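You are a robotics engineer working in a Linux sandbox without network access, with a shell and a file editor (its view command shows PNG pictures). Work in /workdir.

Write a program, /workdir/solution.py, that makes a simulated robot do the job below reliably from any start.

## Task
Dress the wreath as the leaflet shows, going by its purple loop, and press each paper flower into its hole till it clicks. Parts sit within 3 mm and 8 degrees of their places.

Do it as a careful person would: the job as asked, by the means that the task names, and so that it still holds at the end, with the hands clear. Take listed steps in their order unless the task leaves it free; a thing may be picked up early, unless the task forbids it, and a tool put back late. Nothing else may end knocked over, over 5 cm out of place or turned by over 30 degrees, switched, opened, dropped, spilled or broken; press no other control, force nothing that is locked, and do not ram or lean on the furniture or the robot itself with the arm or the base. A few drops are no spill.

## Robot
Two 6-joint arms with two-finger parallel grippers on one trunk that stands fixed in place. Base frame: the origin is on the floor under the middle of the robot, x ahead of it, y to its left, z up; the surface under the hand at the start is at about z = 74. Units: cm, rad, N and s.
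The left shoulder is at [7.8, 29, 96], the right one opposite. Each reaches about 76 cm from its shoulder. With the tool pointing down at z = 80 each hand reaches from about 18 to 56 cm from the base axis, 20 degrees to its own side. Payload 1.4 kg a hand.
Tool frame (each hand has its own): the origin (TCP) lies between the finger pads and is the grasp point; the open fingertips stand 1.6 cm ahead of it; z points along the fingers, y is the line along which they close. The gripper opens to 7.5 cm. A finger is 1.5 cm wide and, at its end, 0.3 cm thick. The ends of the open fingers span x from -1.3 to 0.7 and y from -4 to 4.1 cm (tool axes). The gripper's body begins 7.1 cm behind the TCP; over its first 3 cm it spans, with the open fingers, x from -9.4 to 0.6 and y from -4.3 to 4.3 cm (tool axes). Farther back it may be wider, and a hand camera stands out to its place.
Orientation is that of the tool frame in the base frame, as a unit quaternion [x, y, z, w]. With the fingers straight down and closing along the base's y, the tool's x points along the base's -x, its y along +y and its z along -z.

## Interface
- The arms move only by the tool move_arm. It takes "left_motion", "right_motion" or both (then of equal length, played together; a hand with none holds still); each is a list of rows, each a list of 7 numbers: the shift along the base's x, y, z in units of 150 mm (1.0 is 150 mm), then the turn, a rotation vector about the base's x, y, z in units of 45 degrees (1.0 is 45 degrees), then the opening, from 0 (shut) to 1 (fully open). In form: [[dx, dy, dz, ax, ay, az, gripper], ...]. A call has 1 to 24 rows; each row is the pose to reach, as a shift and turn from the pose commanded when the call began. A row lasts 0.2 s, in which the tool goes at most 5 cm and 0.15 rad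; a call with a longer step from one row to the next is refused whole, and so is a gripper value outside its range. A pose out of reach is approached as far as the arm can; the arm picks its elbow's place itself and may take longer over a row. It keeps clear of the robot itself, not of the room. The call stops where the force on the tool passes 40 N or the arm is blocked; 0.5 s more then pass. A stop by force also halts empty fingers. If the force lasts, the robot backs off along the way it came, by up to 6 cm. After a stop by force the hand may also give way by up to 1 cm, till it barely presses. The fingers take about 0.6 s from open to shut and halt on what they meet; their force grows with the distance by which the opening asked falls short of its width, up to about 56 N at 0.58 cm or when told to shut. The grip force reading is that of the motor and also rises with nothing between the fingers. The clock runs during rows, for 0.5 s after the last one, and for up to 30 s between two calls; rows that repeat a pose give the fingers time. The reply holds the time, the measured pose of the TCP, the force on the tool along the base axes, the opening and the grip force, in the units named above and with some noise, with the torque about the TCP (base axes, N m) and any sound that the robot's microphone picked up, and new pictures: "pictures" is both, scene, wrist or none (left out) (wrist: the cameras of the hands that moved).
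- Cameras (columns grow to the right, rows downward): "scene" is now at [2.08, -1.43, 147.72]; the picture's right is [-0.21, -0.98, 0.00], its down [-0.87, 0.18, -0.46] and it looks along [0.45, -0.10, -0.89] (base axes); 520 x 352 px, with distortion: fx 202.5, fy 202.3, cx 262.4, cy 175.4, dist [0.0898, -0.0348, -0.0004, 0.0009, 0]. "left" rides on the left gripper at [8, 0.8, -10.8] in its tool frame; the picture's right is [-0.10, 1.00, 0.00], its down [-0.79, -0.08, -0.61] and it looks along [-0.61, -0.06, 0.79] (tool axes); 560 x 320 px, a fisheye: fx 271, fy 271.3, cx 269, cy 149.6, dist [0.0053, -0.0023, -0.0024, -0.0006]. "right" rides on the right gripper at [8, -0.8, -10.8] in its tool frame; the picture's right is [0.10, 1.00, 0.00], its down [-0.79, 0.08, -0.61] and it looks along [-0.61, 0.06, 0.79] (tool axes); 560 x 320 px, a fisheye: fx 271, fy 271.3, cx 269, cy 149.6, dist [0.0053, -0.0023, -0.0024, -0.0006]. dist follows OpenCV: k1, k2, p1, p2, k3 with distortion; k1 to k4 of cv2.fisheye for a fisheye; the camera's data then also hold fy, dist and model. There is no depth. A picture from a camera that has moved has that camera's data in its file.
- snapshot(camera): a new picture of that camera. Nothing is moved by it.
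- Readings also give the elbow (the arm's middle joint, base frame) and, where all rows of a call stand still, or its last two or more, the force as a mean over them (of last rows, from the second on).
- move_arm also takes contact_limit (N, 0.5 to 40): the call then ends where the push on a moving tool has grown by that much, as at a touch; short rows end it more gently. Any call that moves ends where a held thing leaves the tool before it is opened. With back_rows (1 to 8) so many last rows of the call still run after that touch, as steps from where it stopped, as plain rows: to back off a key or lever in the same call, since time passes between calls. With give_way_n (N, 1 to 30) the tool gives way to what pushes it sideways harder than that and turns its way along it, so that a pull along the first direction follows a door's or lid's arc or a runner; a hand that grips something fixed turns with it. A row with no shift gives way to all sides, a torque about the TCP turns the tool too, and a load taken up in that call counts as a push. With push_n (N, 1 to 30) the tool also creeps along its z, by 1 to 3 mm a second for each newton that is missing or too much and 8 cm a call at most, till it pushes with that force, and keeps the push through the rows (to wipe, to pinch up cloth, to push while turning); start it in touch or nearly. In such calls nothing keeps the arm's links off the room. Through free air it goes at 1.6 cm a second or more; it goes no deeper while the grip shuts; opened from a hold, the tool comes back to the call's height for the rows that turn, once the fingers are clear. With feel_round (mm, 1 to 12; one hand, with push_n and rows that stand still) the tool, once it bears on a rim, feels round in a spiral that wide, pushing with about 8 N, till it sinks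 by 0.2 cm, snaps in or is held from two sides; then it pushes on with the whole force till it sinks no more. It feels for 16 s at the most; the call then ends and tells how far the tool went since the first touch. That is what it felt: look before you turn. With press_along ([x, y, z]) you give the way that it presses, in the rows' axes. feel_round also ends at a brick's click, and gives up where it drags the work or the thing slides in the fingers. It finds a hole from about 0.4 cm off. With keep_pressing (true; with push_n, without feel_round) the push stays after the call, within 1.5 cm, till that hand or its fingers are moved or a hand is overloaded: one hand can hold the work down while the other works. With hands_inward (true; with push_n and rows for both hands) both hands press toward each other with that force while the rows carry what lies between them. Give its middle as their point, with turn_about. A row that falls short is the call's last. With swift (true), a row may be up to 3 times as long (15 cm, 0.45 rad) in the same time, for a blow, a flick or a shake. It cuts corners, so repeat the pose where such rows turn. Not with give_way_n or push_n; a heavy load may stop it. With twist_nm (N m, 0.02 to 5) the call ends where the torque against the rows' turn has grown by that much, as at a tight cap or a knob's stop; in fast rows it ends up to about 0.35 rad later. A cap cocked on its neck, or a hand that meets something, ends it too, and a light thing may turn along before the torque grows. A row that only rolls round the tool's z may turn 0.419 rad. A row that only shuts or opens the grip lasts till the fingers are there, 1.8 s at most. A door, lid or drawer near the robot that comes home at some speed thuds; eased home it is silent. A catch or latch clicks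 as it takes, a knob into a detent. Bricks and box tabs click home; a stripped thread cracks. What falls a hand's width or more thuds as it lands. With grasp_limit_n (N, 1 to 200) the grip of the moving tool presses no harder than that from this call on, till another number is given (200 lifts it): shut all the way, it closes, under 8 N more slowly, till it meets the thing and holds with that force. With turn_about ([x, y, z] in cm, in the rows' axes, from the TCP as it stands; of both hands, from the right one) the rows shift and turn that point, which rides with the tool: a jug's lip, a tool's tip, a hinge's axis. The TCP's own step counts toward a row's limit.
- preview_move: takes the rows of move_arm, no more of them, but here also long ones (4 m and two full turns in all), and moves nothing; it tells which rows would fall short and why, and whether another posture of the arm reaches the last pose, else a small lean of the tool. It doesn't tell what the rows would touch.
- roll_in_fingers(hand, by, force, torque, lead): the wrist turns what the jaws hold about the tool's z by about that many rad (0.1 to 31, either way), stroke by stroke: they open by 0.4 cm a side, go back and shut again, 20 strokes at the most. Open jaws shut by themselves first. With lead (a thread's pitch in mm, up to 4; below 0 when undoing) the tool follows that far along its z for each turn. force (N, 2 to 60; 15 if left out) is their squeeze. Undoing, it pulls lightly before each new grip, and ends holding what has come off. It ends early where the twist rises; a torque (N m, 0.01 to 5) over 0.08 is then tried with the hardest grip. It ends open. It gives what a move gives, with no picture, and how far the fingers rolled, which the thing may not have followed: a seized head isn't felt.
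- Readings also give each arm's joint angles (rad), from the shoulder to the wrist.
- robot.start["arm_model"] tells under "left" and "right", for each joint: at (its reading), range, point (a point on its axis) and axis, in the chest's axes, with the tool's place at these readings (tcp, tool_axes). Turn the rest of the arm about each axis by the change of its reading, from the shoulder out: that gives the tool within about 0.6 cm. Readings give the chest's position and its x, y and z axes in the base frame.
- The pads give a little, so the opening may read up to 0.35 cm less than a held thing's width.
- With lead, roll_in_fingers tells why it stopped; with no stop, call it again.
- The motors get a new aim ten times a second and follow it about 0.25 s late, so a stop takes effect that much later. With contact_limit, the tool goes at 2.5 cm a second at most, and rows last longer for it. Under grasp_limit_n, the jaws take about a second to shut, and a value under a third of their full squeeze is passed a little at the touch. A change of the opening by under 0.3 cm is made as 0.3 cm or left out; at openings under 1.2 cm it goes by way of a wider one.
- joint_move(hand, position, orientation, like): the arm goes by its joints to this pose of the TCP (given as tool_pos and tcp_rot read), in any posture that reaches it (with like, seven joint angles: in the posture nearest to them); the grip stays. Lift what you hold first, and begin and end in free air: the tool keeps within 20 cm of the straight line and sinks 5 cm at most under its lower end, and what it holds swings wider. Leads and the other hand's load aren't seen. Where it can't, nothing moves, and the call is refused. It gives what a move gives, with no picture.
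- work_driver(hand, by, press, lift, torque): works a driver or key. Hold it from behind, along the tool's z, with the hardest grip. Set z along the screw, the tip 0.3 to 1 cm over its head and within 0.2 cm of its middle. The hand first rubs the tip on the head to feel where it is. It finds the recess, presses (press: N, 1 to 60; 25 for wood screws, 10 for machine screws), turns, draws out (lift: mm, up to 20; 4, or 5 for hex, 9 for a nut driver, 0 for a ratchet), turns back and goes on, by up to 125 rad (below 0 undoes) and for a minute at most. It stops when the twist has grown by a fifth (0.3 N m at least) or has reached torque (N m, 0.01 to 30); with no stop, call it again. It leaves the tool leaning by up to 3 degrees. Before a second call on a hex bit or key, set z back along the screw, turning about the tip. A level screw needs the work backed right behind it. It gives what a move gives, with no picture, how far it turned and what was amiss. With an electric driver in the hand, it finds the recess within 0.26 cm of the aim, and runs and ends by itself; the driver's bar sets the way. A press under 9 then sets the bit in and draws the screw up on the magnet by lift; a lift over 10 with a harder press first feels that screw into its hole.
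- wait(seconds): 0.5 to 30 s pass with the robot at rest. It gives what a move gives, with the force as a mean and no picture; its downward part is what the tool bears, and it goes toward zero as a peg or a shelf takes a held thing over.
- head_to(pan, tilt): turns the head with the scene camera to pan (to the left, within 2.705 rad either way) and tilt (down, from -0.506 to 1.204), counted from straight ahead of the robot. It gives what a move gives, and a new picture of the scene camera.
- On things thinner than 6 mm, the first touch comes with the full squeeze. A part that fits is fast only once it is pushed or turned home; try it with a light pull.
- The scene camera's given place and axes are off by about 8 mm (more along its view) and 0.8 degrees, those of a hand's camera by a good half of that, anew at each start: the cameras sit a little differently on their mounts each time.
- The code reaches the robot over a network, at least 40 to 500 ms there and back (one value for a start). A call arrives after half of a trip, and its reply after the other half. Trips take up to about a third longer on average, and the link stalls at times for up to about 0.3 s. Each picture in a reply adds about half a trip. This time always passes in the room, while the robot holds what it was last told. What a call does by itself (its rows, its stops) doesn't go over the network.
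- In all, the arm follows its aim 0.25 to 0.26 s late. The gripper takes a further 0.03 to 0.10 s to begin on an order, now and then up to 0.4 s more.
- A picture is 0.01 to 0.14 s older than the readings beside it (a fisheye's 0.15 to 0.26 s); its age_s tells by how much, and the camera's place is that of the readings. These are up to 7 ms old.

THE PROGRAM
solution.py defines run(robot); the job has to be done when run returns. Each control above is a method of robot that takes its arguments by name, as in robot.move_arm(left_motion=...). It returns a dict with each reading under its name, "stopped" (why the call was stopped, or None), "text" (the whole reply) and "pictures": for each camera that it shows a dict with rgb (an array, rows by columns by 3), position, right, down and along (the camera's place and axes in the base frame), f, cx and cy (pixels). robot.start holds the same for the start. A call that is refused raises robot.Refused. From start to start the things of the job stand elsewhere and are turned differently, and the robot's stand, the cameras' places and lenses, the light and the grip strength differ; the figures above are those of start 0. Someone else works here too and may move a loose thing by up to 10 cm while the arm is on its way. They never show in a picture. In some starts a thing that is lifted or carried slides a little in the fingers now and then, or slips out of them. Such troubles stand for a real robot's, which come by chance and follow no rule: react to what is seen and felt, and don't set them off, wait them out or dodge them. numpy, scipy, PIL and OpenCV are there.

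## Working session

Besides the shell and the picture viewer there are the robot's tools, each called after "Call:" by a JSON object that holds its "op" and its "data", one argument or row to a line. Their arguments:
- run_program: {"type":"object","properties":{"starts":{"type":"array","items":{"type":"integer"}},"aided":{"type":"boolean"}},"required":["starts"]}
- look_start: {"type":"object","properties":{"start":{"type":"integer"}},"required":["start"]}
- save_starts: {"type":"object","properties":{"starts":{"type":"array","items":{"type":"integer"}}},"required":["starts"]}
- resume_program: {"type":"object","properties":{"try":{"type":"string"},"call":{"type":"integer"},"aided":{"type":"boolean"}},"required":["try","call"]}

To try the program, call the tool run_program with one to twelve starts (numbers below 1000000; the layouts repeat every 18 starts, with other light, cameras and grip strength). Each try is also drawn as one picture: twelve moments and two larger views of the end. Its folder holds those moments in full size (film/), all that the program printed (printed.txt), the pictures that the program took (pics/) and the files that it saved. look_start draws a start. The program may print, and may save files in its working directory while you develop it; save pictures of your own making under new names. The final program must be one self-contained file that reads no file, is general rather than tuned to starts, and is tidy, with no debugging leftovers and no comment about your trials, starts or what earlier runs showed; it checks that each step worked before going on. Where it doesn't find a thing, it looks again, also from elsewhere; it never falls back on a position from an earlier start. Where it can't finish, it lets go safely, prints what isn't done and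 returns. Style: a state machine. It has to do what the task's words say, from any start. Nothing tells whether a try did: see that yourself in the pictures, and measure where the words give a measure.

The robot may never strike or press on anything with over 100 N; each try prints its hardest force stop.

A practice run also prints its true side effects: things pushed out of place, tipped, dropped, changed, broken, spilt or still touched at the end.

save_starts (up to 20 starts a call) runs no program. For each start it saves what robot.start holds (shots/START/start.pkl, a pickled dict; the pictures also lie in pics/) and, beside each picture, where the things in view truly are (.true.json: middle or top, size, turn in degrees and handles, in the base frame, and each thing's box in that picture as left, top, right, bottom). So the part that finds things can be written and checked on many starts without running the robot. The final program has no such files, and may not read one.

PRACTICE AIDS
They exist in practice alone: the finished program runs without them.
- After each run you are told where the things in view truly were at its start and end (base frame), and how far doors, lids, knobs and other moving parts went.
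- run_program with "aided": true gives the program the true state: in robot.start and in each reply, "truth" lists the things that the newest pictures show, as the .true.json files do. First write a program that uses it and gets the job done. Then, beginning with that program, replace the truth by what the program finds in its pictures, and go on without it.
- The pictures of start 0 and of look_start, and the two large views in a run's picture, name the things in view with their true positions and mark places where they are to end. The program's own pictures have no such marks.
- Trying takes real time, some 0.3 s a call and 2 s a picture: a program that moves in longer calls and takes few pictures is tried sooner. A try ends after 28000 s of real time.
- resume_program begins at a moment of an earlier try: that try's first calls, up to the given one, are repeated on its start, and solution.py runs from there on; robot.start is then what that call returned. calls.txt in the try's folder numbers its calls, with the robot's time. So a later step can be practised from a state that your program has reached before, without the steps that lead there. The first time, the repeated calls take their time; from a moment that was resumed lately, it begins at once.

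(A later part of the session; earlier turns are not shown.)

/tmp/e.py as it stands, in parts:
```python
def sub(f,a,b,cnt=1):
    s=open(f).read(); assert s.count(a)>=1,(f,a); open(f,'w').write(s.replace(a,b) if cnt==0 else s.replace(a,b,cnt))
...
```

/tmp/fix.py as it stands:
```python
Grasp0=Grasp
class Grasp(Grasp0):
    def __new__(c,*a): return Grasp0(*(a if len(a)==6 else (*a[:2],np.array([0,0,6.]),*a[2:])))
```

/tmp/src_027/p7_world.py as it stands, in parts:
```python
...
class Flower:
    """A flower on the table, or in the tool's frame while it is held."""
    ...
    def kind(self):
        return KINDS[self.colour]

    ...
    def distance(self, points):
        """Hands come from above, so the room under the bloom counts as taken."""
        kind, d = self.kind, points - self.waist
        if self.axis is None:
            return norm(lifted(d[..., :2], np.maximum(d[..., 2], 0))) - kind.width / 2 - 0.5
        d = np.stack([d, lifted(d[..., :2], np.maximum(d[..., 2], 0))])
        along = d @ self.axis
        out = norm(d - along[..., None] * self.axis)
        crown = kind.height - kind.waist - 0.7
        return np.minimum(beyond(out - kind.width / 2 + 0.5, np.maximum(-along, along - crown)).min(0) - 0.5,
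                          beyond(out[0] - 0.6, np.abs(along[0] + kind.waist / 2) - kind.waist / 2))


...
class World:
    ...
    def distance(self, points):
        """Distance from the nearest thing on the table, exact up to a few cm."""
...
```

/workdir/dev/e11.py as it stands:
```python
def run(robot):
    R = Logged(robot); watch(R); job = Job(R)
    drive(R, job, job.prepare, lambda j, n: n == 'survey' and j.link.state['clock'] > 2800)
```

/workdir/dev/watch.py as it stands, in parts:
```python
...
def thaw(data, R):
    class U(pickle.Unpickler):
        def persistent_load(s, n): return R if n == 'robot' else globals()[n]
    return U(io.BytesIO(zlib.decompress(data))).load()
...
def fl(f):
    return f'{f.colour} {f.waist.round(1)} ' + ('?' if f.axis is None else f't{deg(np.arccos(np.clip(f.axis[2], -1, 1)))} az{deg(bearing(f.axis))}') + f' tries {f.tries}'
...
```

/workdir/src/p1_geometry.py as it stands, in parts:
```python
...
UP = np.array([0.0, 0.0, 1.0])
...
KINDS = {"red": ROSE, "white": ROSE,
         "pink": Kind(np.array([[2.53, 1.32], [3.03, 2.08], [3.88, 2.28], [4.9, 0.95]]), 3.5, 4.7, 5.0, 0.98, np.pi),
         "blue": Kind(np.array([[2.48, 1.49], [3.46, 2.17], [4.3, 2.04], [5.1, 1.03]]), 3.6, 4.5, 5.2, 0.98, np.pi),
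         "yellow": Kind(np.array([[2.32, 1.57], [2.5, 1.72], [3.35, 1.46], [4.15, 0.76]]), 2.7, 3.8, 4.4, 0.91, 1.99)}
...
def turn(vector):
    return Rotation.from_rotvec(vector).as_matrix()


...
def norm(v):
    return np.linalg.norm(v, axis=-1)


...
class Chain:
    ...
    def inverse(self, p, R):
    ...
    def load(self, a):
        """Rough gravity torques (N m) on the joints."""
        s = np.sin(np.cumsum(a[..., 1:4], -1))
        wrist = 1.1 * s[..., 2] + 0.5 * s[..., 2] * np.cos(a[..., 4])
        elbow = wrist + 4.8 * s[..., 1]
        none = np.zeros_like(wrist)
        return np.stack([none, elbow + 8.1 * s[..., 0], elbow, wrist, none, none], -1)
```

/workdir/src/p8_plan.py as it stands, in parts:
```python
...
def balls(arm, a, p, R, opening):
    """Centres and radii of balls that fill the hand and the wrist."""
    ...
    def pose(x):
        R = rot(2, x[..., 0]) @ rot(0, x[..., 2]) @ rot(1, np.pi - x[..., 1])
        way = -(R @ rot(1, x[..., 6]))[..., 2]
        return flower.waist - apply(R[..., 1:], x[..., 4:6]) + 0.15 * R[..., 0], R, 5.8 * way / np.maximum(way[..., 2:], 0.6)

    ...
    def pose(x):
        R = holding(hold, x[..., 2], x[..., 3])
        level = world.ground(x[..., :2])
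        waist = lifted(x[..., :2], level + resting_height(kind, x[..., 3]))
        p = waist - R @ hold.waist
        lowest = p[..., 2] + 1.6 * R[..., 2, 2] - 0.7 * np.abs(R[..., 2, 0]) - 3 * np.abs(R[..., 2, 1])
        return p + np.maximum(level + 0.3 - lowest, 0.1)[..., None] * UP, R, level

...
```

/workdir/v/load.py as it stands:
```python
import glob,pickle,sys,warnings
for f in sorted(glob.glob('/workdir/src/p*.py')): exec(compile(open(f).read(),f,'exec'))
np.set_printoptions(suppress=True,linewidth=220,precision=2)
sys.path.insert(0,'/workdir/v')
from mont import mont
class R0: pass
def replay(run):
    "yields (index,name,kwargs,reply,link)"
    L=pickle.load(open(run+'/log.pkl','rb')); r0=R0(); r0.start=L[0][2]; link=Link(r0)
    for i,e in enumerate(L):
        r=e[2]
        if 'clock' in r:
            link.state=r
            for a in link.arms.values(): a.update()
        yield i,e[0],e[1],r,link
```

View /workdir/v/a.png

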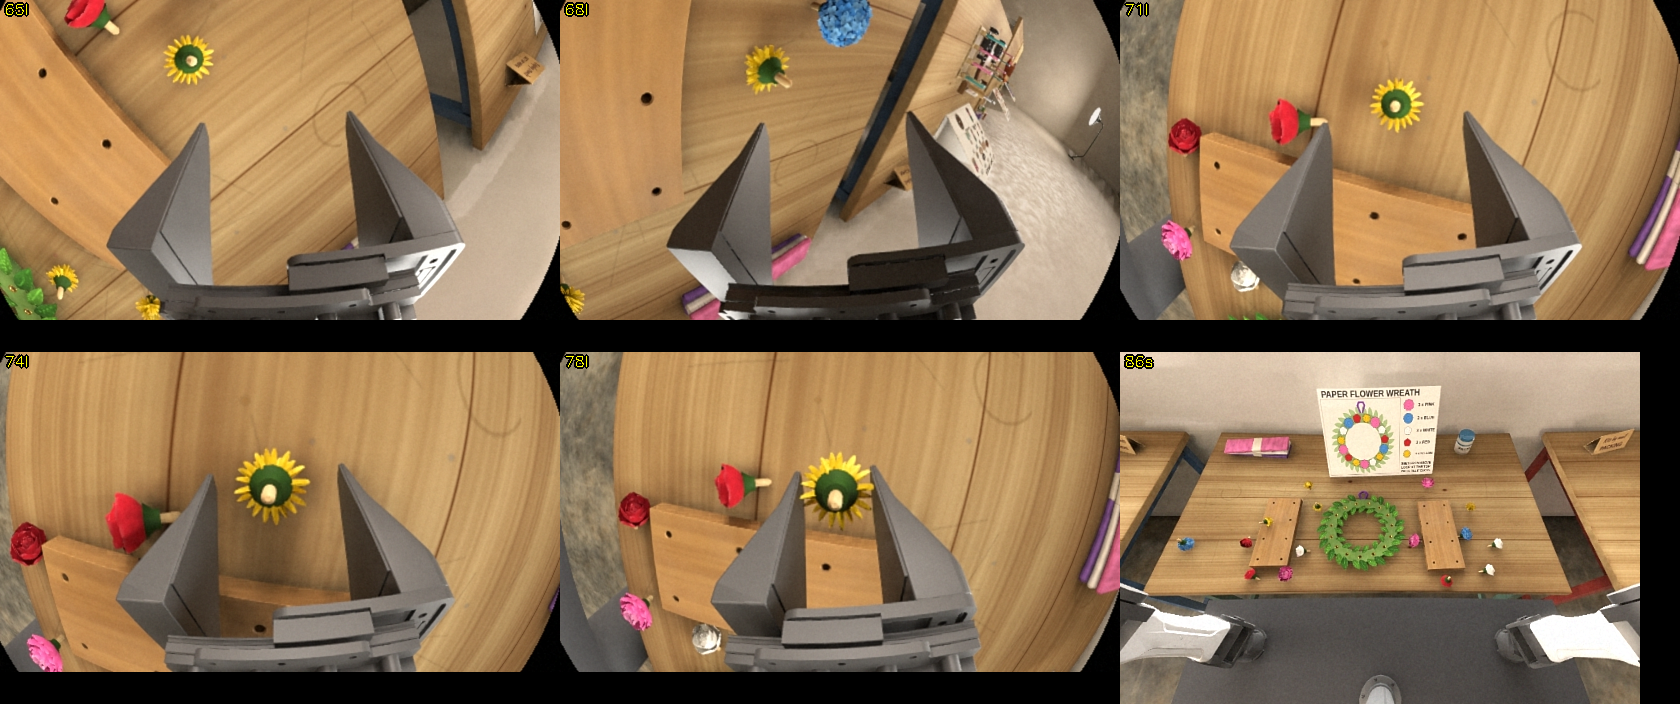

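```bash
cd /workdir; cat > v/t12.py <<'EOF'
exec(open('/workdir/v/rr.py').read())
def paths(L,J,a,b):
    cmd={}
    for i,(n,k,r) in enumerate(L[:b]):
        if n=='joint_move': cmd[k['hand']]=np.array(k['position']),Rotation.from_quat(k['orientation']).as_matrix()
        if n=='move_arm':
            sd='left' if 'left_motion' in k else 'right'; p,M=cmd[sd]; m=np.array(k[sd+'_motion']); P,MM=p+15*m[:,:3],turn(m[:,3:6]*np.pi/4)@M; cmd[sd]=P[-1],MM[-1]
            if i>=a: yield i,J.link.arms[sd],J.link.arms[sd].chain.inverse(P,MM),max(m[0,6]*7.5,r[sd+'_opening'])
if __name__=='__main__' and len(sys.argv)>2:
  for name,a,b,col,c in (('027_start75',66,72,'blue',[40.2,52.8,76.6]),('027_start80',327,351,'pink',[32.9,-16.4,76.5]),('027_start81',62,117,'pink',[53.6,-54.1,76.5]),('027_start88',263,284,'pink',[28.7,17,76.5]),('027_start88',224,231,'yellow',[69.8,14.2,76.2])):
    d='/workdir/runs/'+name; L=pickle.load(open(d+'/log.pkl','rb')); fr=pickle.load(open(d+'/frozen.pkl','rb')); J=thaw([f for f in fr if f[0]<=a+5][-1][2],None)
    k=KINDS[col]; f=Flower(col,np.array(c)+[0,0,k.waist-k.height/2],UP); b_=min(J.world.flowers,key=lambda g:norm(g.waist-f.waist))
    print(name,'believed',fl(b_),'true',f.waist,'fell by',[i for i in range(a,b+1) if L[i][2].get('pictures') and not any(norm(np.array(t['centre'])-c)<.4 for t in L[i][2].get('truth',[]))][:3])
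    for i,arm,A,o in paths(L,J,a,b):
        C,R_=balls(arm,A,*arm.pose(A),o); g=f.distance(C)-R_
        if g.min()<3: print('  ',i,[x[1] for x in fr if x[0]<i][-1],'gap',g.min().round(1),'row',np.unravel_index(g.argmin(),g.shape),len(A),'lowest',(C[...,2]-R_).min().round(1))
EOF
python3 v/t12.py a b | sed 's/np.int64//g'
```

```text
027_start75 believed blue [41.  54.  76.8] ? tries 0 true [40.2 52.8 77.6] fell by [71]
027_start80 believed pink [ 34.  -16.5  76.8] ? tries 0 true [ 32.9 -16.4  77.5] fell by [343, 351]
   338 take gap -0.1 row ((9), (44)) 12 lowest 73.9
   340 take gap -0.1 row ((0), (44)) 1 lowest 74.2
   341 take gap -0.1 row ((0), (44)) 3 lowest 74.2
   342 take gap 1.2 row ((0), (14)) 8 lowest 75.2
027_start81 believed pink [ 54.8 -54.5  76.8] ? tries 0 true [ 53.6 -54.1  77.5] fell by [65, 68, 71]
   73 take gap 0.5 row ((9), (8)) 12 lowest 74.9
   75 take gap 1.5 row ((0), (5)) 7 lowest 76.6
   76 take gap 1.6 row ((9), (9)) 12 lowest 74.0
   78 take gap 1.0 row ((0), (3)) 8 lowest 76.9
   79 take gap 1.3 row ((9), (9)) 12 lowest 74.3
   83 take gap 2.6 row ((0), (4)) 8 lowest 77.4
027_start88 believed pink [29.2 17.5 76.8] ? tries 0 true [28.7 17.  77.5] fell by [279, 284]
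   275 take gap -0.4 row ((9), (35)) 12 lowest 73.6
   277 take gap 1.0 row ((0), (31)) 7 lowest 76.5
   278 take gap -0.3 row ((9), (35)) 12 lowest 73.1
   280 take gap -0.2 row ((0), (32)) 9 lowest 75.1
027_start88 believed yellow [69.4 13.7 76.5] t0 az-180 tries 0.25 true [69.8 14.2 76.7] fell by [230]
   228 take gap 2.9 row ((3), (0)) 4 lowest 79.7
   229 take gap 1.4 row ((8), (5)) 12 lowest 74.2
```

```bash
cd /workdir; python3 - <<'EOF'
exec(open('/tmp/e.py').read())
sub('/workdir/src/p7_world.py',"- kind.width / 2 - 0.5\n        d = np.stack","- kind.width / 2 - 1.0\n        d = np.stack")
print([18*k+l for k,l in zip((101,2345,377,4100,52,6666,71,8123,940,10101,1111,12321),(2,4,5,7,12,17,9,11,13,14,15,16))])
EOF
dev/mk.sh dev/e11.py
```

```text
[1820, 42214, 6791, 73807, 948, 120005, 1287, 146225, 16933, 181832, 20013, 221794]
```

Call:
{"op": "run_program", "data": {
  "starts": [1820,42214,6791,73807,948,120005,1287,146225,16933,181832,20013,221794],
  "aided": true
}}

```text
start 1820: the program ran to its end; ended at 2027 s after 896 calls; force stops 0; side effects: none; picture: runs/028_start1820/film.png
truly, at the start (base frame, cm): leafy wreath ring middle [45.2, -2.8, 75.2], turned -94.0 degrees; peony head middle [30.9, 22.3, 77.3], turned -90.0 degrees; rose head middle [56.6, -33.6, 76.2], turned 16.0 degrees; chrysanthemum head middle [72.8, -38.3, 76.2], turned -4.0 degrees; hydrangea head middle [62.2, 18.9, 76.6], turned -176.0 degrees; rose head middle [37.2, -41.2, 76.3], turned -101.0 degrees; rose head middle [38.3, 22.3, 77.1], turned -90.0 degrees; peony head middle [24.3, -32.1, 76.5], turned 175.0 degrees; chrysanthemum head middle [33.9, 41.2, 76.2], turned -122.0 degrees; rose head middle [25.2, 21.8, 75.2], turned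 -25.0 degrees; hydrangea head middle [29.0, -44.1, 76.6], turned -86.0 degrees; rose head middle [36.2, -24.0, 75.2], turned 35.0 degrees; chrysanthemum head middle [65.5, 25.3, 76.2], turned -170.0 degrees; peony head middle [49.4, -43.6, 76.5], turned 33.0 degrees; rose head middle [55.3, 35.6, 75.2], turned -11.0 degrees; chrysanthemum head middle [53.0, 42.3, 76.2], turned 85.0 degrees
truly, at the end (base frame, cm): leafy wreath ring middle [45.1, -2.8, 75.2], turned -94.0 degrees; peony head middle [41.4, 7.7, 77.0], turned -35.0 degrees; rose head middle [50.1, 6.2, 76.8], turned 133.0 degrees; chrysanthemum head middle [45.9, 7.9, 76.7], turned 25.0 degrees; hydrangea head middle [53.2, 3.0, 77.1], turned 164.0 degrees; rose head middle [44.5, -13.6, 76.8], turned -147.0 degrees; rose head middle [48.9, -12.5, 76.8], turned -99.0 degrees; peony head middle [33.3, -2.1, 77.0], turned -20.0 degrees; chrysanthemum head middle [54.5, -5.7, 76.7], turned 142.0 degrees; rose head middle [37.4, 5.7, 76.8], turned 59.0 degrees; hydrangea head middle [40.1, -12.8, 77.1], turned 35.0 degrees; rose head middle [34.0, -6.6, 76.8], turned 2.0 degrees; chrysanthemum head middle [36.4, -10.3, 76.7], turned 119.0 degrees; peony head middle [52.4, -9.7, 77.0], turned 94.0 degrees; rose head middle [54.8, -1.2, 76.8], turned 174.0 degrees; chrysanthemum head middle [34.5, 2.2, 76.7], turned 89.0 degrees
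Every flower has clicked into its hole.

start 42214: the program ran to its end; ended at 2049 s after 990 calls; force stops 0; side effects: none; picture: runs/028_start42214/film.png
truly, at the start (base frame, cm): leafy wreath ring middle [43.8, -4.1, 75.2], turned 2.0 degrees; peony head middle [71.8, 22.8, 76.5], turned -41.0 degrees; rose head middle [39.2, -50.2, 75.2], turned -104.0 degrees; chrysanthemum head middle [67.8, -36.9, 76.2], turned 25.0 degrees; hydrangea head middle [58.1, 24.7, 77.4], turned -90.0 degrees; rose head middle [31.3, -41.7, 75.2], turned -4.0 degrees; rose head middle [36.4, 33.9, 75.2], turned 76.0 degrees; peony head middle [29.4, -28.6, 76.5], turned 140.0 degrees; chrysanthemum head middle [30.2, 20.6, 76.2], turned -91.0 degrees; rose head middle [43.3, 24.7, 77.1], turned -90.0 degrees; hydrangea head middle [61.3, -37.3, 76.6], turned -91.0 degrees; rose head middle [66.6, -26.5, 75.2], turned -21.0 degrees; chrysanthemum head middle [54.2, 35.6, 76.2], turned -12.0 degrees; peony head middle [50.2, -52.1, 76.5], turned -138.0 degrees; rose head middle [63.2, 2.4, 75.2], turned -94.0 degrees; chrysanthemum head middle [43.7, 34.1, 76.2], turned -19.0 degrees
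truly, at the end (base frame, cm): leafy wreath ring middle [43.9, -4.0, 75.2], turned 3.0 degrees; peony head middle [44.6, -15.8, 77.0], turned -56.0 degrees; rose head middle [53.1, 0.9, 76.8], turned -106.0 degrees; chrysanthemum head middle [40.2, -15.1, 76.7], turned 27.0 degrees; hydrangea head middle [37.2, 3.4, 77.1], turned -32.0 degrees; rose head middle [36.4, -12.7, 76.8], turned 126.0 degrees; rose head middle [34.4, -0.1, 76.8], turned -125.0 degrees; peony head middle [34.0, -8.9, 77.0], turned 131.0 degrees; chrysanthemum head middle [45.7, 5.7, 76.7], turned -75.0 degrees; rose head middle [41.2, 5.4, 76.8], turned -115.0 degrees; hydrangea head middle [54.5, -7.7, 77.1], turned -53.0 degrees; rose head middle [49.0, -14.6, 76.8], turned -116.0 degrees; chrysanthemum head middle [52.4, -11.7, 76.7], turned -5.0 degrees; peony head middle [49.9, 4.1, 77.0], turned -5.0 degrees; rose head middle [54.7, -3.2, 76.8], turned 133.0 degrees; chrysanthemum head middle [33.2, -4.5, 76.7], turned -43.0 degrees
Every flower has clicked into its hole.

start 6791: the program ran to its end; ended at 2307 s after 1027 calls; force stops 0; side effects: none; picture: runs/028_start6791/film.png
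truly, at the start (base frame, cm): leafy wreath ring middle [43.5, -2.9, 75.2], turned -90.0 degrees; peony head middle [36.1, 17.8, 76.5], turned -20.0 degrees; rose head middle [62.2, -23.2, 75.2], turned 40.0 degrees; chrysanthemum head middle [45.8, -46.4, 76.2], turned 121.0 degrees; hydrangea head middle [48.5, 16.8, 75.6], turned 63.0 degrees; rose head middle [27.3, -27.6, 76.2], turned 161.0 degrees; rose head middle [68.9, 34.1, 75.2], turned 48.0 degrees; peony head middle [28.2, -42.5, 76.5], turned 93.0 degrees; chrysanthemum head middle [60.6, 23.1, 76.2], turned 171.0 degrees; rose head middle [57.5, 40.7, 75.2], turned 1.0 degrees; hydrangea head middle [62.5, -32.1, 76.6], turned 37.0 degrees; rose head middle [46.2, -22.2, 75.2], turned 167.0 degrees; chrysanthemum head middle [34.1, 39.9, 76.2], turned -41.0 degrees; peony head middle [58.2, -44.8, 76.5], turned 88.0 degrees; rose head middle [46.4, 39.5, 75.2], turned -168.0 degrees; chrysanthemum head middle [24.2, 23.0, 76.2], turned 6.0 degrees
truly, at the end (base frame, cm): leafy wreath ring middle [43.3, -2.3, 75.2], turned -92.0 degrees; peony head middle [39.3, 8.0, 77.0], turned 60.0 degrees; rose head middle [47.4, -11.8, 76.8], turned 162.0 degrees; chrysanthemum head middle [34.8, -10.1, 76.7], turned -63.0 degrees; hydrangea head middle [38.7, -12.5, 77.1], turned 167.0 degrees; rose head middle [43.1, -13.1, 76.8], turned 176.0 degrees; rose head middle [48.0, 6.9, 76.8], turned 77.0 degrees; peony head middle [31.5, -2.0, 77.0], turned -47.0 degrees; chrysanthemum head middle [43.8, 8.4, 76.7], turned 96.0 degrees; rose head middle [52.9, -0.4, 76.8], turned 106.0 degrees; hydrangea head middle [51.2, 3.7, 77.1], turned 121.0 degrees; rose head middle [32.3, -6.4, 76.8], turned -101.0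 degrees; chrysanthemum head middle [52.8, -4.9, 76.7], turned -144.0 degrees; peony head middle [50.8, -8.9, 77.0], turned 103.0 degrees; rose head middle [35.3, 5.9, 76.8], turned 68.0 degrees; chrysanthemum head middle [32.6, 2.3, 76.7], turned 19.0 degrees
Every flower has clicked into its hole.

start 73807: the program ran to its end; ended at 2758 s after 1049 calls; force stops 1, the hardest at 40 N; side effects: none; picture: runs/028_start73807/film.png
truly, at the start (base frame, cm): leafy wreath ring middle [47.6, -17.9, 75.2], turned -86.0 degrees; peony head middle [36.3, 26.0, 76.5], turned 107.0 degrees; rose head middle [56.4, -60.2, 75.2], turned -70.0 degrees; chrysanthemum head middle [40.6, -40.3, 77.0], turned 110.0 degrees; hydrangea head middle [66.8, 12.8, 76.6], turned -57.0 degrees; rose head middle [57.1, -39.5, 76.2], turned 52.0 degrees; rose head middle [47.0, 3.7, 76.2], turned -115.0 degrees; peony head middle [69.5, -46.6, 76.5], turned 5.0 degrees; chrysanthemum head middle [62.2, 3.4, 76.2], turned 116.0 degrees; rose head middle [28.8, 2.5, 75.2], turned -174.0 degrees; hydrangea head middle [40.2, -63.5, 76.6], turned -143.0 degrees; rose head middle [30.7, -46.2, 75.2], turned 118.0 degrees; chrysanthemum head middle [43.7, 20.8, 76.2], turned -179.0 degrees; peony head middle [68.8, -55.4, 76.5], turned 145.0 degrees; rose head middle [30.2, 14.7, 75.2], turned -120.0 degrees; chrysanthemum head middle [52.0, 25.8, 76.2], turned -15.0 degrees
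truly, at the end (base frame, cm): leafy wreath ring middle [46.6, -16.5, 75.2], turned -84.0 degrees; peony head middle [34.9, -17.9, 77.0], turned 28.0 degrees; rose head middle [52.0, -25.4, 76.8], turned -154.0 degrees; chrysanthemum head middle [39.3, -25.5, 76.7], turned -18.0 degrees; hydrangea head middle [43.4, -27.3, 77.1], turned 23.0 degrees; rose head middle [37.6, -9.5, 76.8], turned 115.0 degrees; rose head middle [36.3, -22.2, 76.8], turned 158.0 degrees; peony head middle [41.2, -6.9, 77.0], turned 107.0 degrees; chrysanthemum head middle [56.4, -17.8, 76.7], turned 116.0 degrees; rose head middle [47.9, -27.3, 76.8], turned 159.0 degrees; hydrangea head middle [53.6, -9.5, 77.1], turned -166.0 degrees; rose head middle [50.0, -6.8, 76.8], turned -165.0 degrees; chrysanthemum head middle [35.3, -13.4, 76.7], turned 54.0 degrees; peony head middle [55.0, -22.1, 77.0], turned -169.0 degrees; rose head middle [55.9, -13.3, 76.8], turned 141.0 degrees; chrysanthemum head middle [45.6, -5.9, 76.7], turned -141.0 degrees
Every flower has clicked into its hole.

start 948: the program ran to its end; ended at 2152 s after 864 calls; force stops 0; side effects: none; picture: runs/028_start948/film.png
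truly, at the start (base frame, cm): leafy wreath ring middle [43.5, 2.1, 75.2], turned -90.0 degrees; peony head middle [61.6, 41.8, 76.5], turned -136.0 degrees; rose head middle [50.7, -38.6, 75.2], turned 137.0 degrees; chrysanthemum head middle [48.4, -17.7, 76.2], turned -115.0 degrees; hydrangea head middle [68.0, 22.7, 76.6], turned 85.0 degrees; rose head middle [62.5, -30.0, 75.2], turned 42.0 degrees; rose head middle [61.9, 33.0, 75.2], turned 101.0 degrees; peony head middle [26.3, -38.8, 76.5], turned 96.0 degrees; chrysanthemum head middle [53.8, 23.7, 76.2], turned -78.0 degrees; rose head middle [41.0, 40.8, 76.3], turned 84.0 degrees; hydrangea head middle [25.0, -17.7, 76.6], turned 82.0 degrees; rose head middle [34.1, -18.3, 75.2], turned 7.0 degrees; chrysanthemum head middle [23.3, 40.3, 76.2], turned -75.0 degrees; peony head middle [36.1, -40.2, 76.5], turned 36.0 degrees; rose head middle [52.2, 46.0, 75.2], turned -11.0 degrees; chrysanthemum head middle [44.6, 22.1, 76.2], turned 127.0 degrees
truly, at the end (base frame, cm): leafy wreath ring middle [43.6, 2.0, 75.2], turned -91.0 degrees; peony head middle [51.2, -4.6, 77.0], turned 168.0 degrees; rose head middle [47.8, -7.5, 76.8], turned -159.0 degrees; chrysanthemum head middle [35.2, -5.9, 76.7], turned -149.0 degrees; hydrangea head middle [51.5, 8.1, 77.1], turned 75.0 degrees; rose head middle [53.2, 4.0, 76.8], turned -150.0 degrees; rose head middle [48.2, 11.2, 76.8], turned -113.0 degrees; peony head middle [39.5, 12.3, 77.0], turned 177.0 degrees; chrysanthemum head middle [53.1, -0.5, 76.7], turned -51.0 degrees; rose head middle [43.5, -8.8, 76.8], turned -145.0 degrees; hydrangea head middle [39.0, -8.2, 77.1], turned -7.0 degrees; rose head middle [32.6, -2.2, 76.8], turned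 -150.0 degrees; chrysanthemum head middle [32.8, 6.6, 76.7], turned 116.0 degrees; peony head middle [31.8, 2.2, 77.0], turned 157.0 degrees; rose head middle [35.5, 10.1, 76.8], turned 122.0 degrees; chrysanthemum head middle [44.0, 12.7, 76.7], turned -148.0 degrees
Every flower has clicked into its hole.

start 120005: the program ran to its end; ended at 2111 s after 992 calls; force stops 0; side effects: none; picture: runs/028_start120005/film.png
truly, at the start (base frame, cm): leafy wreath ring middle [43.5, -12.9, 75.2], turned -90.0 degrees; peony head middle [39.0, 32.5, 76.5], turned -31.0 degrees; rose head middle [51.9, -32.0, 75.2], turned 180.0 degrees; chrysanthemum head middle [48.3, -52.9, 76.2], turned -165.0 degrees; hydrangea head middle [47.0, 25.2, 75.6], turned 42.0 degrees; rose head middle [25.7, -31.8, 75.2], turned 93.0 degrees; rose head middle [54.6, 6.2, 75.2], turned -164.0 degrees; peony head middle [35.6, -33.7, 76.5], turned -21.0 degrees; chrysanthemum head middle [24.4, 10.8, 76.2], turned 37.0 degrees; rose head middle [62.8, 5.7, 75.2], turned -62.0 degrees; hydrangea head middle [24.8, -42.4, 76.6], turned 17.0 degrees; rose head middle [66.3, -46.9, 75.2], turned -68.0 degrees; chrysanthemum head middle [48.9, 8.8, 76.2], turned 132.0 degrees; peony head middle [36.2, -55.7, 76.5], turned -27.0 degrees; rose head middle [30.7, 30.9, 75.2], turned 178.0 degrees; chrysanthemum head middle [33.8, 6.4, 76.2], turned -83.0 degrees
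truly, at the end (base frame, cm): leafy wreath ring middle [44.5, -12.4, 75.2], turned -93.0 degrees; peony head middle [40.6, -2.1, 77.0], turned 39.0 degrees; rose head middle [33.4, -16.4, 76.8], turned -114.0 degrees; chrysanthemum head middle [53.9, -15.2, 76.7], turned -99.0 degrees; hydrangea head middle [52.5, -6.5, 77.1], turned -68.0 degrees; rose head middle [44.1, -23.3, 76.8], turned 137.0 degrees; rose head middle [48.5, -22.1, 76.8], turned -114.0 degrees; peony head middle [32.7, -12.0, 77.0], turned 121.0 degrees; chrysanthemum head middle [35.9, -20.2, 76.7], turned 157.0 degrees; rose head middle [54.1, -10.7, 76.8], turned 156.0 degrees; hydrangea head middle [39.7, -22.6, 77.1], turned 120.0 degrees; rose head middle [49.3, -3.4, 76.8], turned 148.0 degrees; chrysanthemum head middle [45.1, -1.8, 76.7], turned 113.0 degrees; peony head middle [51.9, -19.2, 77.0], turned 127.0 degrees; rose head middle [36.6, -4.1, 76.8], turned 68.0 degrees; chrysanthemum head middle [33.8, -7.6, 76.7], turned 38.0 degrees
Every flower has clicked into its hole.

start 1287: the program ran to its end; ended at 2246 s after 991 calls; force stops 0; side effects: none; picture: runs/028_start1287/film.png
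truly, at the start (base frame, cm): leafy wreath ring middle [48.5, -12.9, 75.2], turned -90.0 degrees; peony head middle [30.1, 19.5, 76.5], turned -180.0 degrees; rose head middle [32.3, -33.8, 75.2], turned 73.0 degrees; chrysanthemum head middle [45.8, -54.1, 76.2], turned -163.0 degrees; hydrangea head middle [71.9, 18.0, 76.6], turned -129.0 degrees; rose head middle [29.7, -42.7, 75.2], turned -125.0 degrees; rose head middle [53.3, 5.6, 75.2], turned -106.0 degrees; peony head middle [53.6, -54.1, 76.5], turned 173.0 degrees; chrysanthemum head middle [42.6, 9.0, 76.2], turned -95.0 degrees; rose head middle [64.0, 11.4, 75.2], turned 58.0 degrees; hydrangea head middle [54.9, -37.9, 77.4], turned 120.0 degrees; rose head middle [48.8, -33.5, 75.2], turned 16.0 degrees; chrysanthemum head middle [49.1, 19.9, 77.0], turned -91.0 degrees; peony head middle [36.1, -53.7, 76.5], turned -46.0 degrees; rose head middle [34.4, 31.5, 75.2], turned -1.0 degrees; chrysanthemum head middle [63.7, 30.2, 76.2], turned -97.0 degrees
truly, at the end (base frame, cm): leafy wreath ring middle [48.5, -13.0, 75.2], turned -90.0 degrees; peony head middle [44.1, -2.8, 77.0], turned -111.0 degrees; rose head middle [52.9, -3.8, 76.8], turned -71.0 degrees; chrysanthemum head middle [40.2, -21.1, 76.7], turned -166.0 degrees; hydrangea head middle [44.1, -23.4, 77.1], turned -96.0 degrees; rose head middle [58.0, -10.9, 76.8], turned -169.0 degrees; rose head middle [52.8, -22.5, 76.8], turned -134.0 degrees; peony head middle [56.2, -19.5, 77.0], turned -145.0 degrees; chrysanthemum head middle [48.6, -2.4, 76.7], turned -44.0 degrees; rose head middle [48.6, -23.8, 76.8], turned 56.0 degrees; hydrangea head middle [56.2, -6.8, 77.1], turned 178.0 degrees; rose head middle [37.6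, -17.5, 76.8], turned -169.0 degrees; chrysanthemum head middle [58.0, -15.4, 76.7], turned -132.0 degrees; peony head middle [36.7, -13.1, 77.0], turned -34.0 degrees; rose head middle [40.3, -5.1, 76.8], turned 178.0 degrees; chrysanthemum head middle [37.6, -8.7, 76.7], turned -123.0 degrees
Every flower has clicked into its hole.

start 146225: the program ran to its end; ended at 2065 s after 951 calls; force stops 0; side effects: none; picture: runs/028_start146225/film.png
truly, at the start (base frame, cm): leafy wreath ring middle [48.5, 7.1, 75.2], turned -90.0 degrees; peony head middle [41.2, 28.9, 76.5], turned -101.0 degrees; rose head middle [57.8, -12.0, 75.2], turned 43.0 degrees; chrysanthemum head middle [57.3, -37.8, 76.2], turned -28.0 degrees; hydrangea head middle [35.0, 45.3, 75.6], turned 175.0 degrees; rose head middle [69.7, -19.2, 75.2], turned -79.0 degrees; rose head middle [53.8, 26.4, 75.2], turned -179.0 degrees; peony head middle [34.3, -36.9, 76.5], turned 160.0 degrees; chrysanthemum head middle [70.3, 38.8, 76.2], turned 84.0 degrees; rose head middle [29.1, 27.3, 75.2], turned 14.0 degrees; hydrangea head middle [54.4, -30.1, 76.6], turned -12.0 degrees; rose head middle [44.0, -14.1, 75.2], turned -50.0 degrees; chrysanthemum head middle [56.2, 44.8, 76.2], turned -114.0 degrees; peony head middle [71.9, -25.9, 76.5], turned -84.0 degrees; rose head middle [41.0, 51.5, 75.2], turned -21.0 degrees; chrysanthemum head middle [67.3, 29.7, 76.2], turned 107.0 degrees
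truly, at the end (base frame, cm): leafy wreath ring middle [48.6, 7.1, 75.2], turned -89.0 degrees; peony head middle [36.8, 6.9, 77.0], turned -113.0 degrees; rose head middle [53.2, -2.3, 76.8], turned 168.0 degrees; chrysanthemum head middle [48.6, 17.8, 76.7], turned -6.0 degrees; hydrangea head middle [56.3, 13.5, 77.1], turned 34.0 degrees; rose head middle [48.9, -3.7, 76.8], turned -107.0 degrees; rose head middle [52.9, 16.4, 76.8], turned 141.0 degrees; peony head middle [44.2, 17.2, 77.0], turned -105.0 degrees; chrysanthemum head middle [37.7, 11.3, 76.7], turned 8.0 degrees; rose head middle [40.3, 14.9, 76.8], turned -179.0 degrees; hydrangea head middle [44.4, -3.3, 77.1], turned 32.0 degrees; rose head middle [37.8, 2.5, 76.8], turned 115.0 degrees; chrysanthemum head middle [58.2, 4.9, 76.7], turned 141.0 degrees; peony head middle [56.5, 0.8, 77.0], turned -16.0 degrees; rose head middle [58.2, 9.4, 76.8], turned 120.0 degrees; chrysanthemum head middle [40.5, -1.1, 76.7], turned 73.0 degrees
Every flower has clicked into its hole.

start 16933: the program ran to its end; ended at 2602 s after 1059 calls; force stops 0; side effects: none; picture: runs/028_start16933/film.png
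truly, at the start (base frame, cm): leafy wreath ring middle [39.7, 7.2, 75.2], turned -90.0 degrees; peony head middle [44.6, 45.0, 76.5], turned 179.0 degrees; rose head middle [43.5, -34.8, 75.2], turned -105.0 degrees; chrysanthemum head middle [20.1, -18.1, 76.2], turned 67.0 degrees; hydrangea head middle [44.8, 34.8, 77.4], turned -99.0 degrees; rose head middle [17.9, -9.5, 75.2], turned -91.0 degrees; rose head middle [53.2, 35.6, 75.2], turned -166.0 degrees; peony head middle [30.4, -33.0, 76.5], turned 76.0 degrees; chrysanthemum head middle [24.8, 18.9, 76.1], turned 121.0 degrees; rose head middle [35.1, 45.7, 75.2], turned 159.0 degrees; hydrangea head middle [48.1, -25.7, 77.4], turned -90.0 degrees; rose head middle [32.0, -14.7, 76.2], turned 132.0 degrees; chrysanthemum head middle [37.5, 35.9, 77.0], turned -99.0 degrees; peony head middle [55.0, -15.8, 76.5], turned 40.0 degrees; rose head middle [22.0, 44.7, 75.2], turned -75.0 degrees; chrysanthemum head middle [62.6, 42.0, 76.2], turned 126.0 degrees
truly, at the end (base frame, cm): leafy wreath ring middle [40.9, 7.1, 75.2], turned -91.0 degrees; peony head middle [36.8, 17.3, 77.0], turned 92.0 degrees; rose head middle [45.1, -2.5, 76.8], turned -122.0 degrees; chrysanthemum head middle [32.5, -0.9, 76.7], turned -6.0 degrees; hydrangea head middle [48.8, 13.1, 77.1], turned -76.0 degrees; rose head middle [50.5, 9.0, 76.8], turned -3.0 degrees; rose head middle [45.5, 16.2, 76.8], turned 145.0 degrees; peony head middle [29.1, 7.2, 77.0], turned 111.0 degrees; chrysanthemum head middle [41.3, 17.7, 76.7], turned 74.0 degrees; rose head middle [32.9, 15.2, 76.8], turned -123.0 degrees; hydrangea head middle [36.3, -3.2, 77.1], turned 99.0 degrees; rose head middle [29.9, 2.8, 76.8], turned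 -117.0 degrees; chrysanthemum head middle [30.1, 11.6, 76.7], turned -12.0 degrees; peony head middle [48.5, 0.4, 77.0], turned 48.0 degrees; rose head middle [40.8, -3.8, 76.8], turned 51.0 degrees; chrysanthemum head middle [50.4, 4.5, 76.7], turned 102.0 degrees
Every flower has clicked into its hole.

start 181832: the program did not end by itself; ended at 1968 s after 880 calls; force stops 0; side effects: none; picture: runs/028_start181832/film.png
truly, at the start (base frame, cm): leafy wreath ring middle [41.6, -3.5, 75.2], turned -89.0 degrees; peony head middle [21.5, 21.5, 76.5], turned 87.0 degrees; rose head middle [59.8, -38.4, 75.2], turned -177.0 degrees; chrysanthemum head middle [20.4, -21.6, 76.2], turned 100.0 degrees; hydrangea head middle [49.8, 36.5, 76.6], turned -52.0 degrees; rose head middle [20.4, -35.7, 76.3], turned 159.0 degrees; rose head middle [28.0, 15.0, 76.3], turned -99.0 degrees; peony head middle [23.2, -46.5, 76.5], turned -65.0 degrees; chrysanthemum head middle [60.6, 25.7, 76.2], turned 53.0 degrees; rose head middle [36.0, 39.3, 75.2], turned -92.0 degrees; hydrangea head middle [57.9, -27.2, 76.6], turned 47.0 degrees; rose head middle [52.8, -47.5, 75.2], turned 79.0 degrees; chrysanthemum head middle [42.7, 37.4, 76.2], turned -2.0 degrees; peony head middle [31.1, -42.1, 76.5], turned 177.0 degrees; rose head middle [29.7, 40.8, 75.2], turned 77.0 degrees; chrysanthemum head middle [47.0, 17.2, 76.2], turned 18.0 degrees
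truly, at the end (base frame, cm): leafy wreath ring middle [41.5, -4.3, 75.2], turned -89.0 degrees; peony head middle [37.0, 5.8, 77.0], turned -108.0 degrees; rose head middle [59.8, -38.4, 75.2], turned -177.0 degrees; chrysanthemum head middle [33.3, -12.5, 76.7], turned -146.0 degrees; hydrangea head middle [37.2, -14.7, 77.1], turned -49.0 degrees; rose head middle [20.4, -35.7, 76.3], turned 159.0 degrees; rose head middle [30.7, -8.9, 76.8], turned -127.0 degrees; peony head middle [29.7, -4.5, 77.0], turned -38.0 degrees; chrysanthemum head middle [51.1, -6.5, 76.7], turned 77.0 degrees; rose head middle [33.2, 3.6, 76.8], turned -101.0 degrees; hydrangea head middle [57.9, -27.2, 76.6], turned 47.0 degrees; rose head middle [46.0, -13.7, 76.8], turned -135.0 degrees; chrysanthemum head middle [41.5, 6.3, 76.7], turned -4.0 degrees; peony head middle [49.3, -10.7, 77.0], turned -59.0 degrees; rose head middle [41.7, -15.1, 76.8], turned 149.0 degrees; chrysanthemum head middle [30.6, -0.1, 76.7], turned -90.0 degrees

start 20013: the program ran to its end; ended at 2047 s after 936 calls; force stops 0; side effects: none; picture: runs/028_start20013/film.png
truly, at the start (base frame, cm): leafy wreath ring middle [48.5, -7.9, 75.2], turned -90.0 degrees; peony head middle [30.2, 28.7, 76.5], turned 178.0 degrees; rose head middle [66.9, -35.7, 75.2], turned -47.0 degrees; chrysanthemum head middle [46.0, -27.4, 76.2], turned 5.0 degrees; hydrangea head middle [66.8, 24.3, 76.6], turned 9.0 degrees; rose head middle [73.1, -37.1, 75.2], turned 162.0 degrees; rose head middle [68.8, 7.7, 75.2], turned -91.0 degrees; peony head middle [47.9, -50.5, 76.5], turned 86.0 degrees; chrysanthemum head middle [67.5, 14.0, 76.2], turned 0.0 degrees; rose head middle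 [31.7, 11.2, 75.2], turned -150.0 degrees; hydrangea head middle [63.6, -50.4, 76.6], turned 178.0 degrees; rose head middle [35.6, -49.6, 75.2], turned 110.0 degrees; chrysanthemum head middle [38.7, 31.6, 76.2], turned 111.0 degrees; peony head middle [29.0, -38.9, 76.5], turned 8.0 degrees; rose head middle [58.5, 34.1, 75.2], turned 115.0 degrees; chrysanthemum head middle [53.2, 8.8, 76.3], turned -132.0 degrees
truly, at the end (base frame, cm): leafy wreath ring middle [48.7, -8.1, 75.2], turned -89.0 degrees; peony head middle [44.2, 2.0, 77.0], turned -120.0 degrees; rose head middle [53.0, 1.2, 76.8], turned 109.0 degrees; chrysanthemum head middle [40.5, -16.3, 76.7], turned -57.0 degrees; hydrangea head middle [44.4, -18.5, 77.1], turned -25.0 degrees; rose head middle [48.9, -19.0, 76.8], turned -144.0 degrees; rose head middle [53.2, -17.5, 76.8], turned -99.0 degrees; peony head middle [56.5, -14.5, 77.0], turned -134.0 degrees; chrysanthemum head middle [48.7, 2.5, 76.7], turned -78.0 degrees; rose head middle [58.2, -5.9, 76.8], turned 119.0 degrees; hydrangea head middle [56.3, -1.8, 77.1], turned -144.0 degrees; rose head middle [37.9, -12.7, 76.8], turned 162.0 degrees; chrysanthemum head middle [37.8, -3.9, 76.7], turned 8.0 degrees; peony head middle [36.9, -8.3, 77.0], turned 20.0 degrees; rose head middle [40.4, -0.3, 76.8], turned 177.0 degrees; chrysanthemum head middle [58.3, -10.4, 76.7], turned -145.0 degrees
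Every flower has clicked into its hole.

start 221794: the program ran to its end; ended at 2040 s after 918 calls; force stops 0; side effects: none; picture: runs/028_start221794/film.png
truly, at the start (base frame, cm): leafy wreath ring middle [48.5, -7.9, 75.2], turned -90.0 degrees; peony head middle [28.7, 17.0, 76.5], turned -2.0 degrees; rose head middle [29.8, -41.4, 75.2], turned -2.0 degrees; chrysanthemum head middle [33.1, -52.3, 76.2], turned 154.0 degrees; hydrangea head middle [58.1, 24.7, 77.4], turned -90.0 degrees; rose head middle [41.6, -27.9, 76.2], turned 104.0 degrees; rose head middle [58.0, 11.1, 75.2], turned -79.0 degrees; peony head middle [51.7, -29.0, 76.5], turned 54.0 degrees; chrysanthemum head middle [47.2, 31.3, 76.2], turned 117.0 degrees; rose head middle [37.8, 32.7, 75.2], turned 143.0 degrees; hydrangea head middle [65.1, -51.7, 76.6], turned 160.0 degrees; rose head middle [52.3, -48.5, 75.2], turned 117.0 degrees; chrysanthemum head middle [62.1, 32.7, 76.2], turned 10.0 degrees; peony head middle [67.1, -30.7, 76.5], turned 175.0 degrees; rose head middle [64.5, 20.9, 75.2], turned -157.0 degrees; chrysanthemum head middle [69.8, 14.2, 76.2], turned -112.0 degrees
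truly, at the end (base frame, cm): leafy wreath ring middle [48.4, -7.9, 75.2], turned -90.0 degrees; peony head middle [36.6, -8.0, 77.0], turned 59.0 degrees; rose head middle [37.5, -12.4, 76.8], turned 135.0 degrees; chrysanthemum head middle [40.2, -16.0, 76.7], turned 144.0 degrees; hydrangea head middle [56.1, -1.6, 77.1], turned -133.0 degrees; rose head middle [58.0, -5.7, 76.8], turned -120.0 degrees; rose head middle [52.8, -17.3, 76.8], turned -132.0 degrees; peony head middle [44.0, 2.3, 77.0], turned -56.0 degrees; chrysanthemum head middle [37.5, -3.6, 76.7], turned 125.0 degrees; rose head middle [40.2, 0.0, 76.8], turned 97.0 degrees; hydrangea head middle [44.1, -18.3, 77.1], turned -166.0 degrees; rose head middle [52.8, 1.4, 76.8], turned 136.0 degrees; chrysanthemum head middle [48.5, 2.8, 76.7], turned -39.0 degrees; peony head middle [56.1, -14.3, 77.0], turned -161.0 degrees; rose head middle [48.5, -18.7, 76.8], turned -151.0 degrees; chrysanthemum head middle [58.0, -10.2, 76.7], turned -128.0 degrees
Every flower has clicked into its hole.
```

```bash
cd /workdir; ls runs/028_start181832; tail -n 20 runs/028_start181832/calls.txt; tail -n 20 runs/028_start181832/printed.txt
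```

```text
calls.txt
film
film.png
pics
printed.txt
solution.py
861 1921.0 s move_arm
862 1923.3 s move_arm
863 1927.8 s move_arm
864 1928.8 s joint_move
865 1929.2 s snapshot
866 1936.4 s move_arm
867 1937.4 s joint_move
868 1937.7 s snapshot
869 1943.8 s move_arm
870 1944.7 s joint_move
871 1945.1 s snapshot
872 1952.3 s move_arm
873 1953.3 s joint_move
874 1953.7 s snapshot
875 1960.0 s move_arm
876 1961.0 s joint_move
877 1961.3 s snapshot
878 1966.5 s move_arm
879 1967.5 s joint_move
880 1967.8 s snapshot
```

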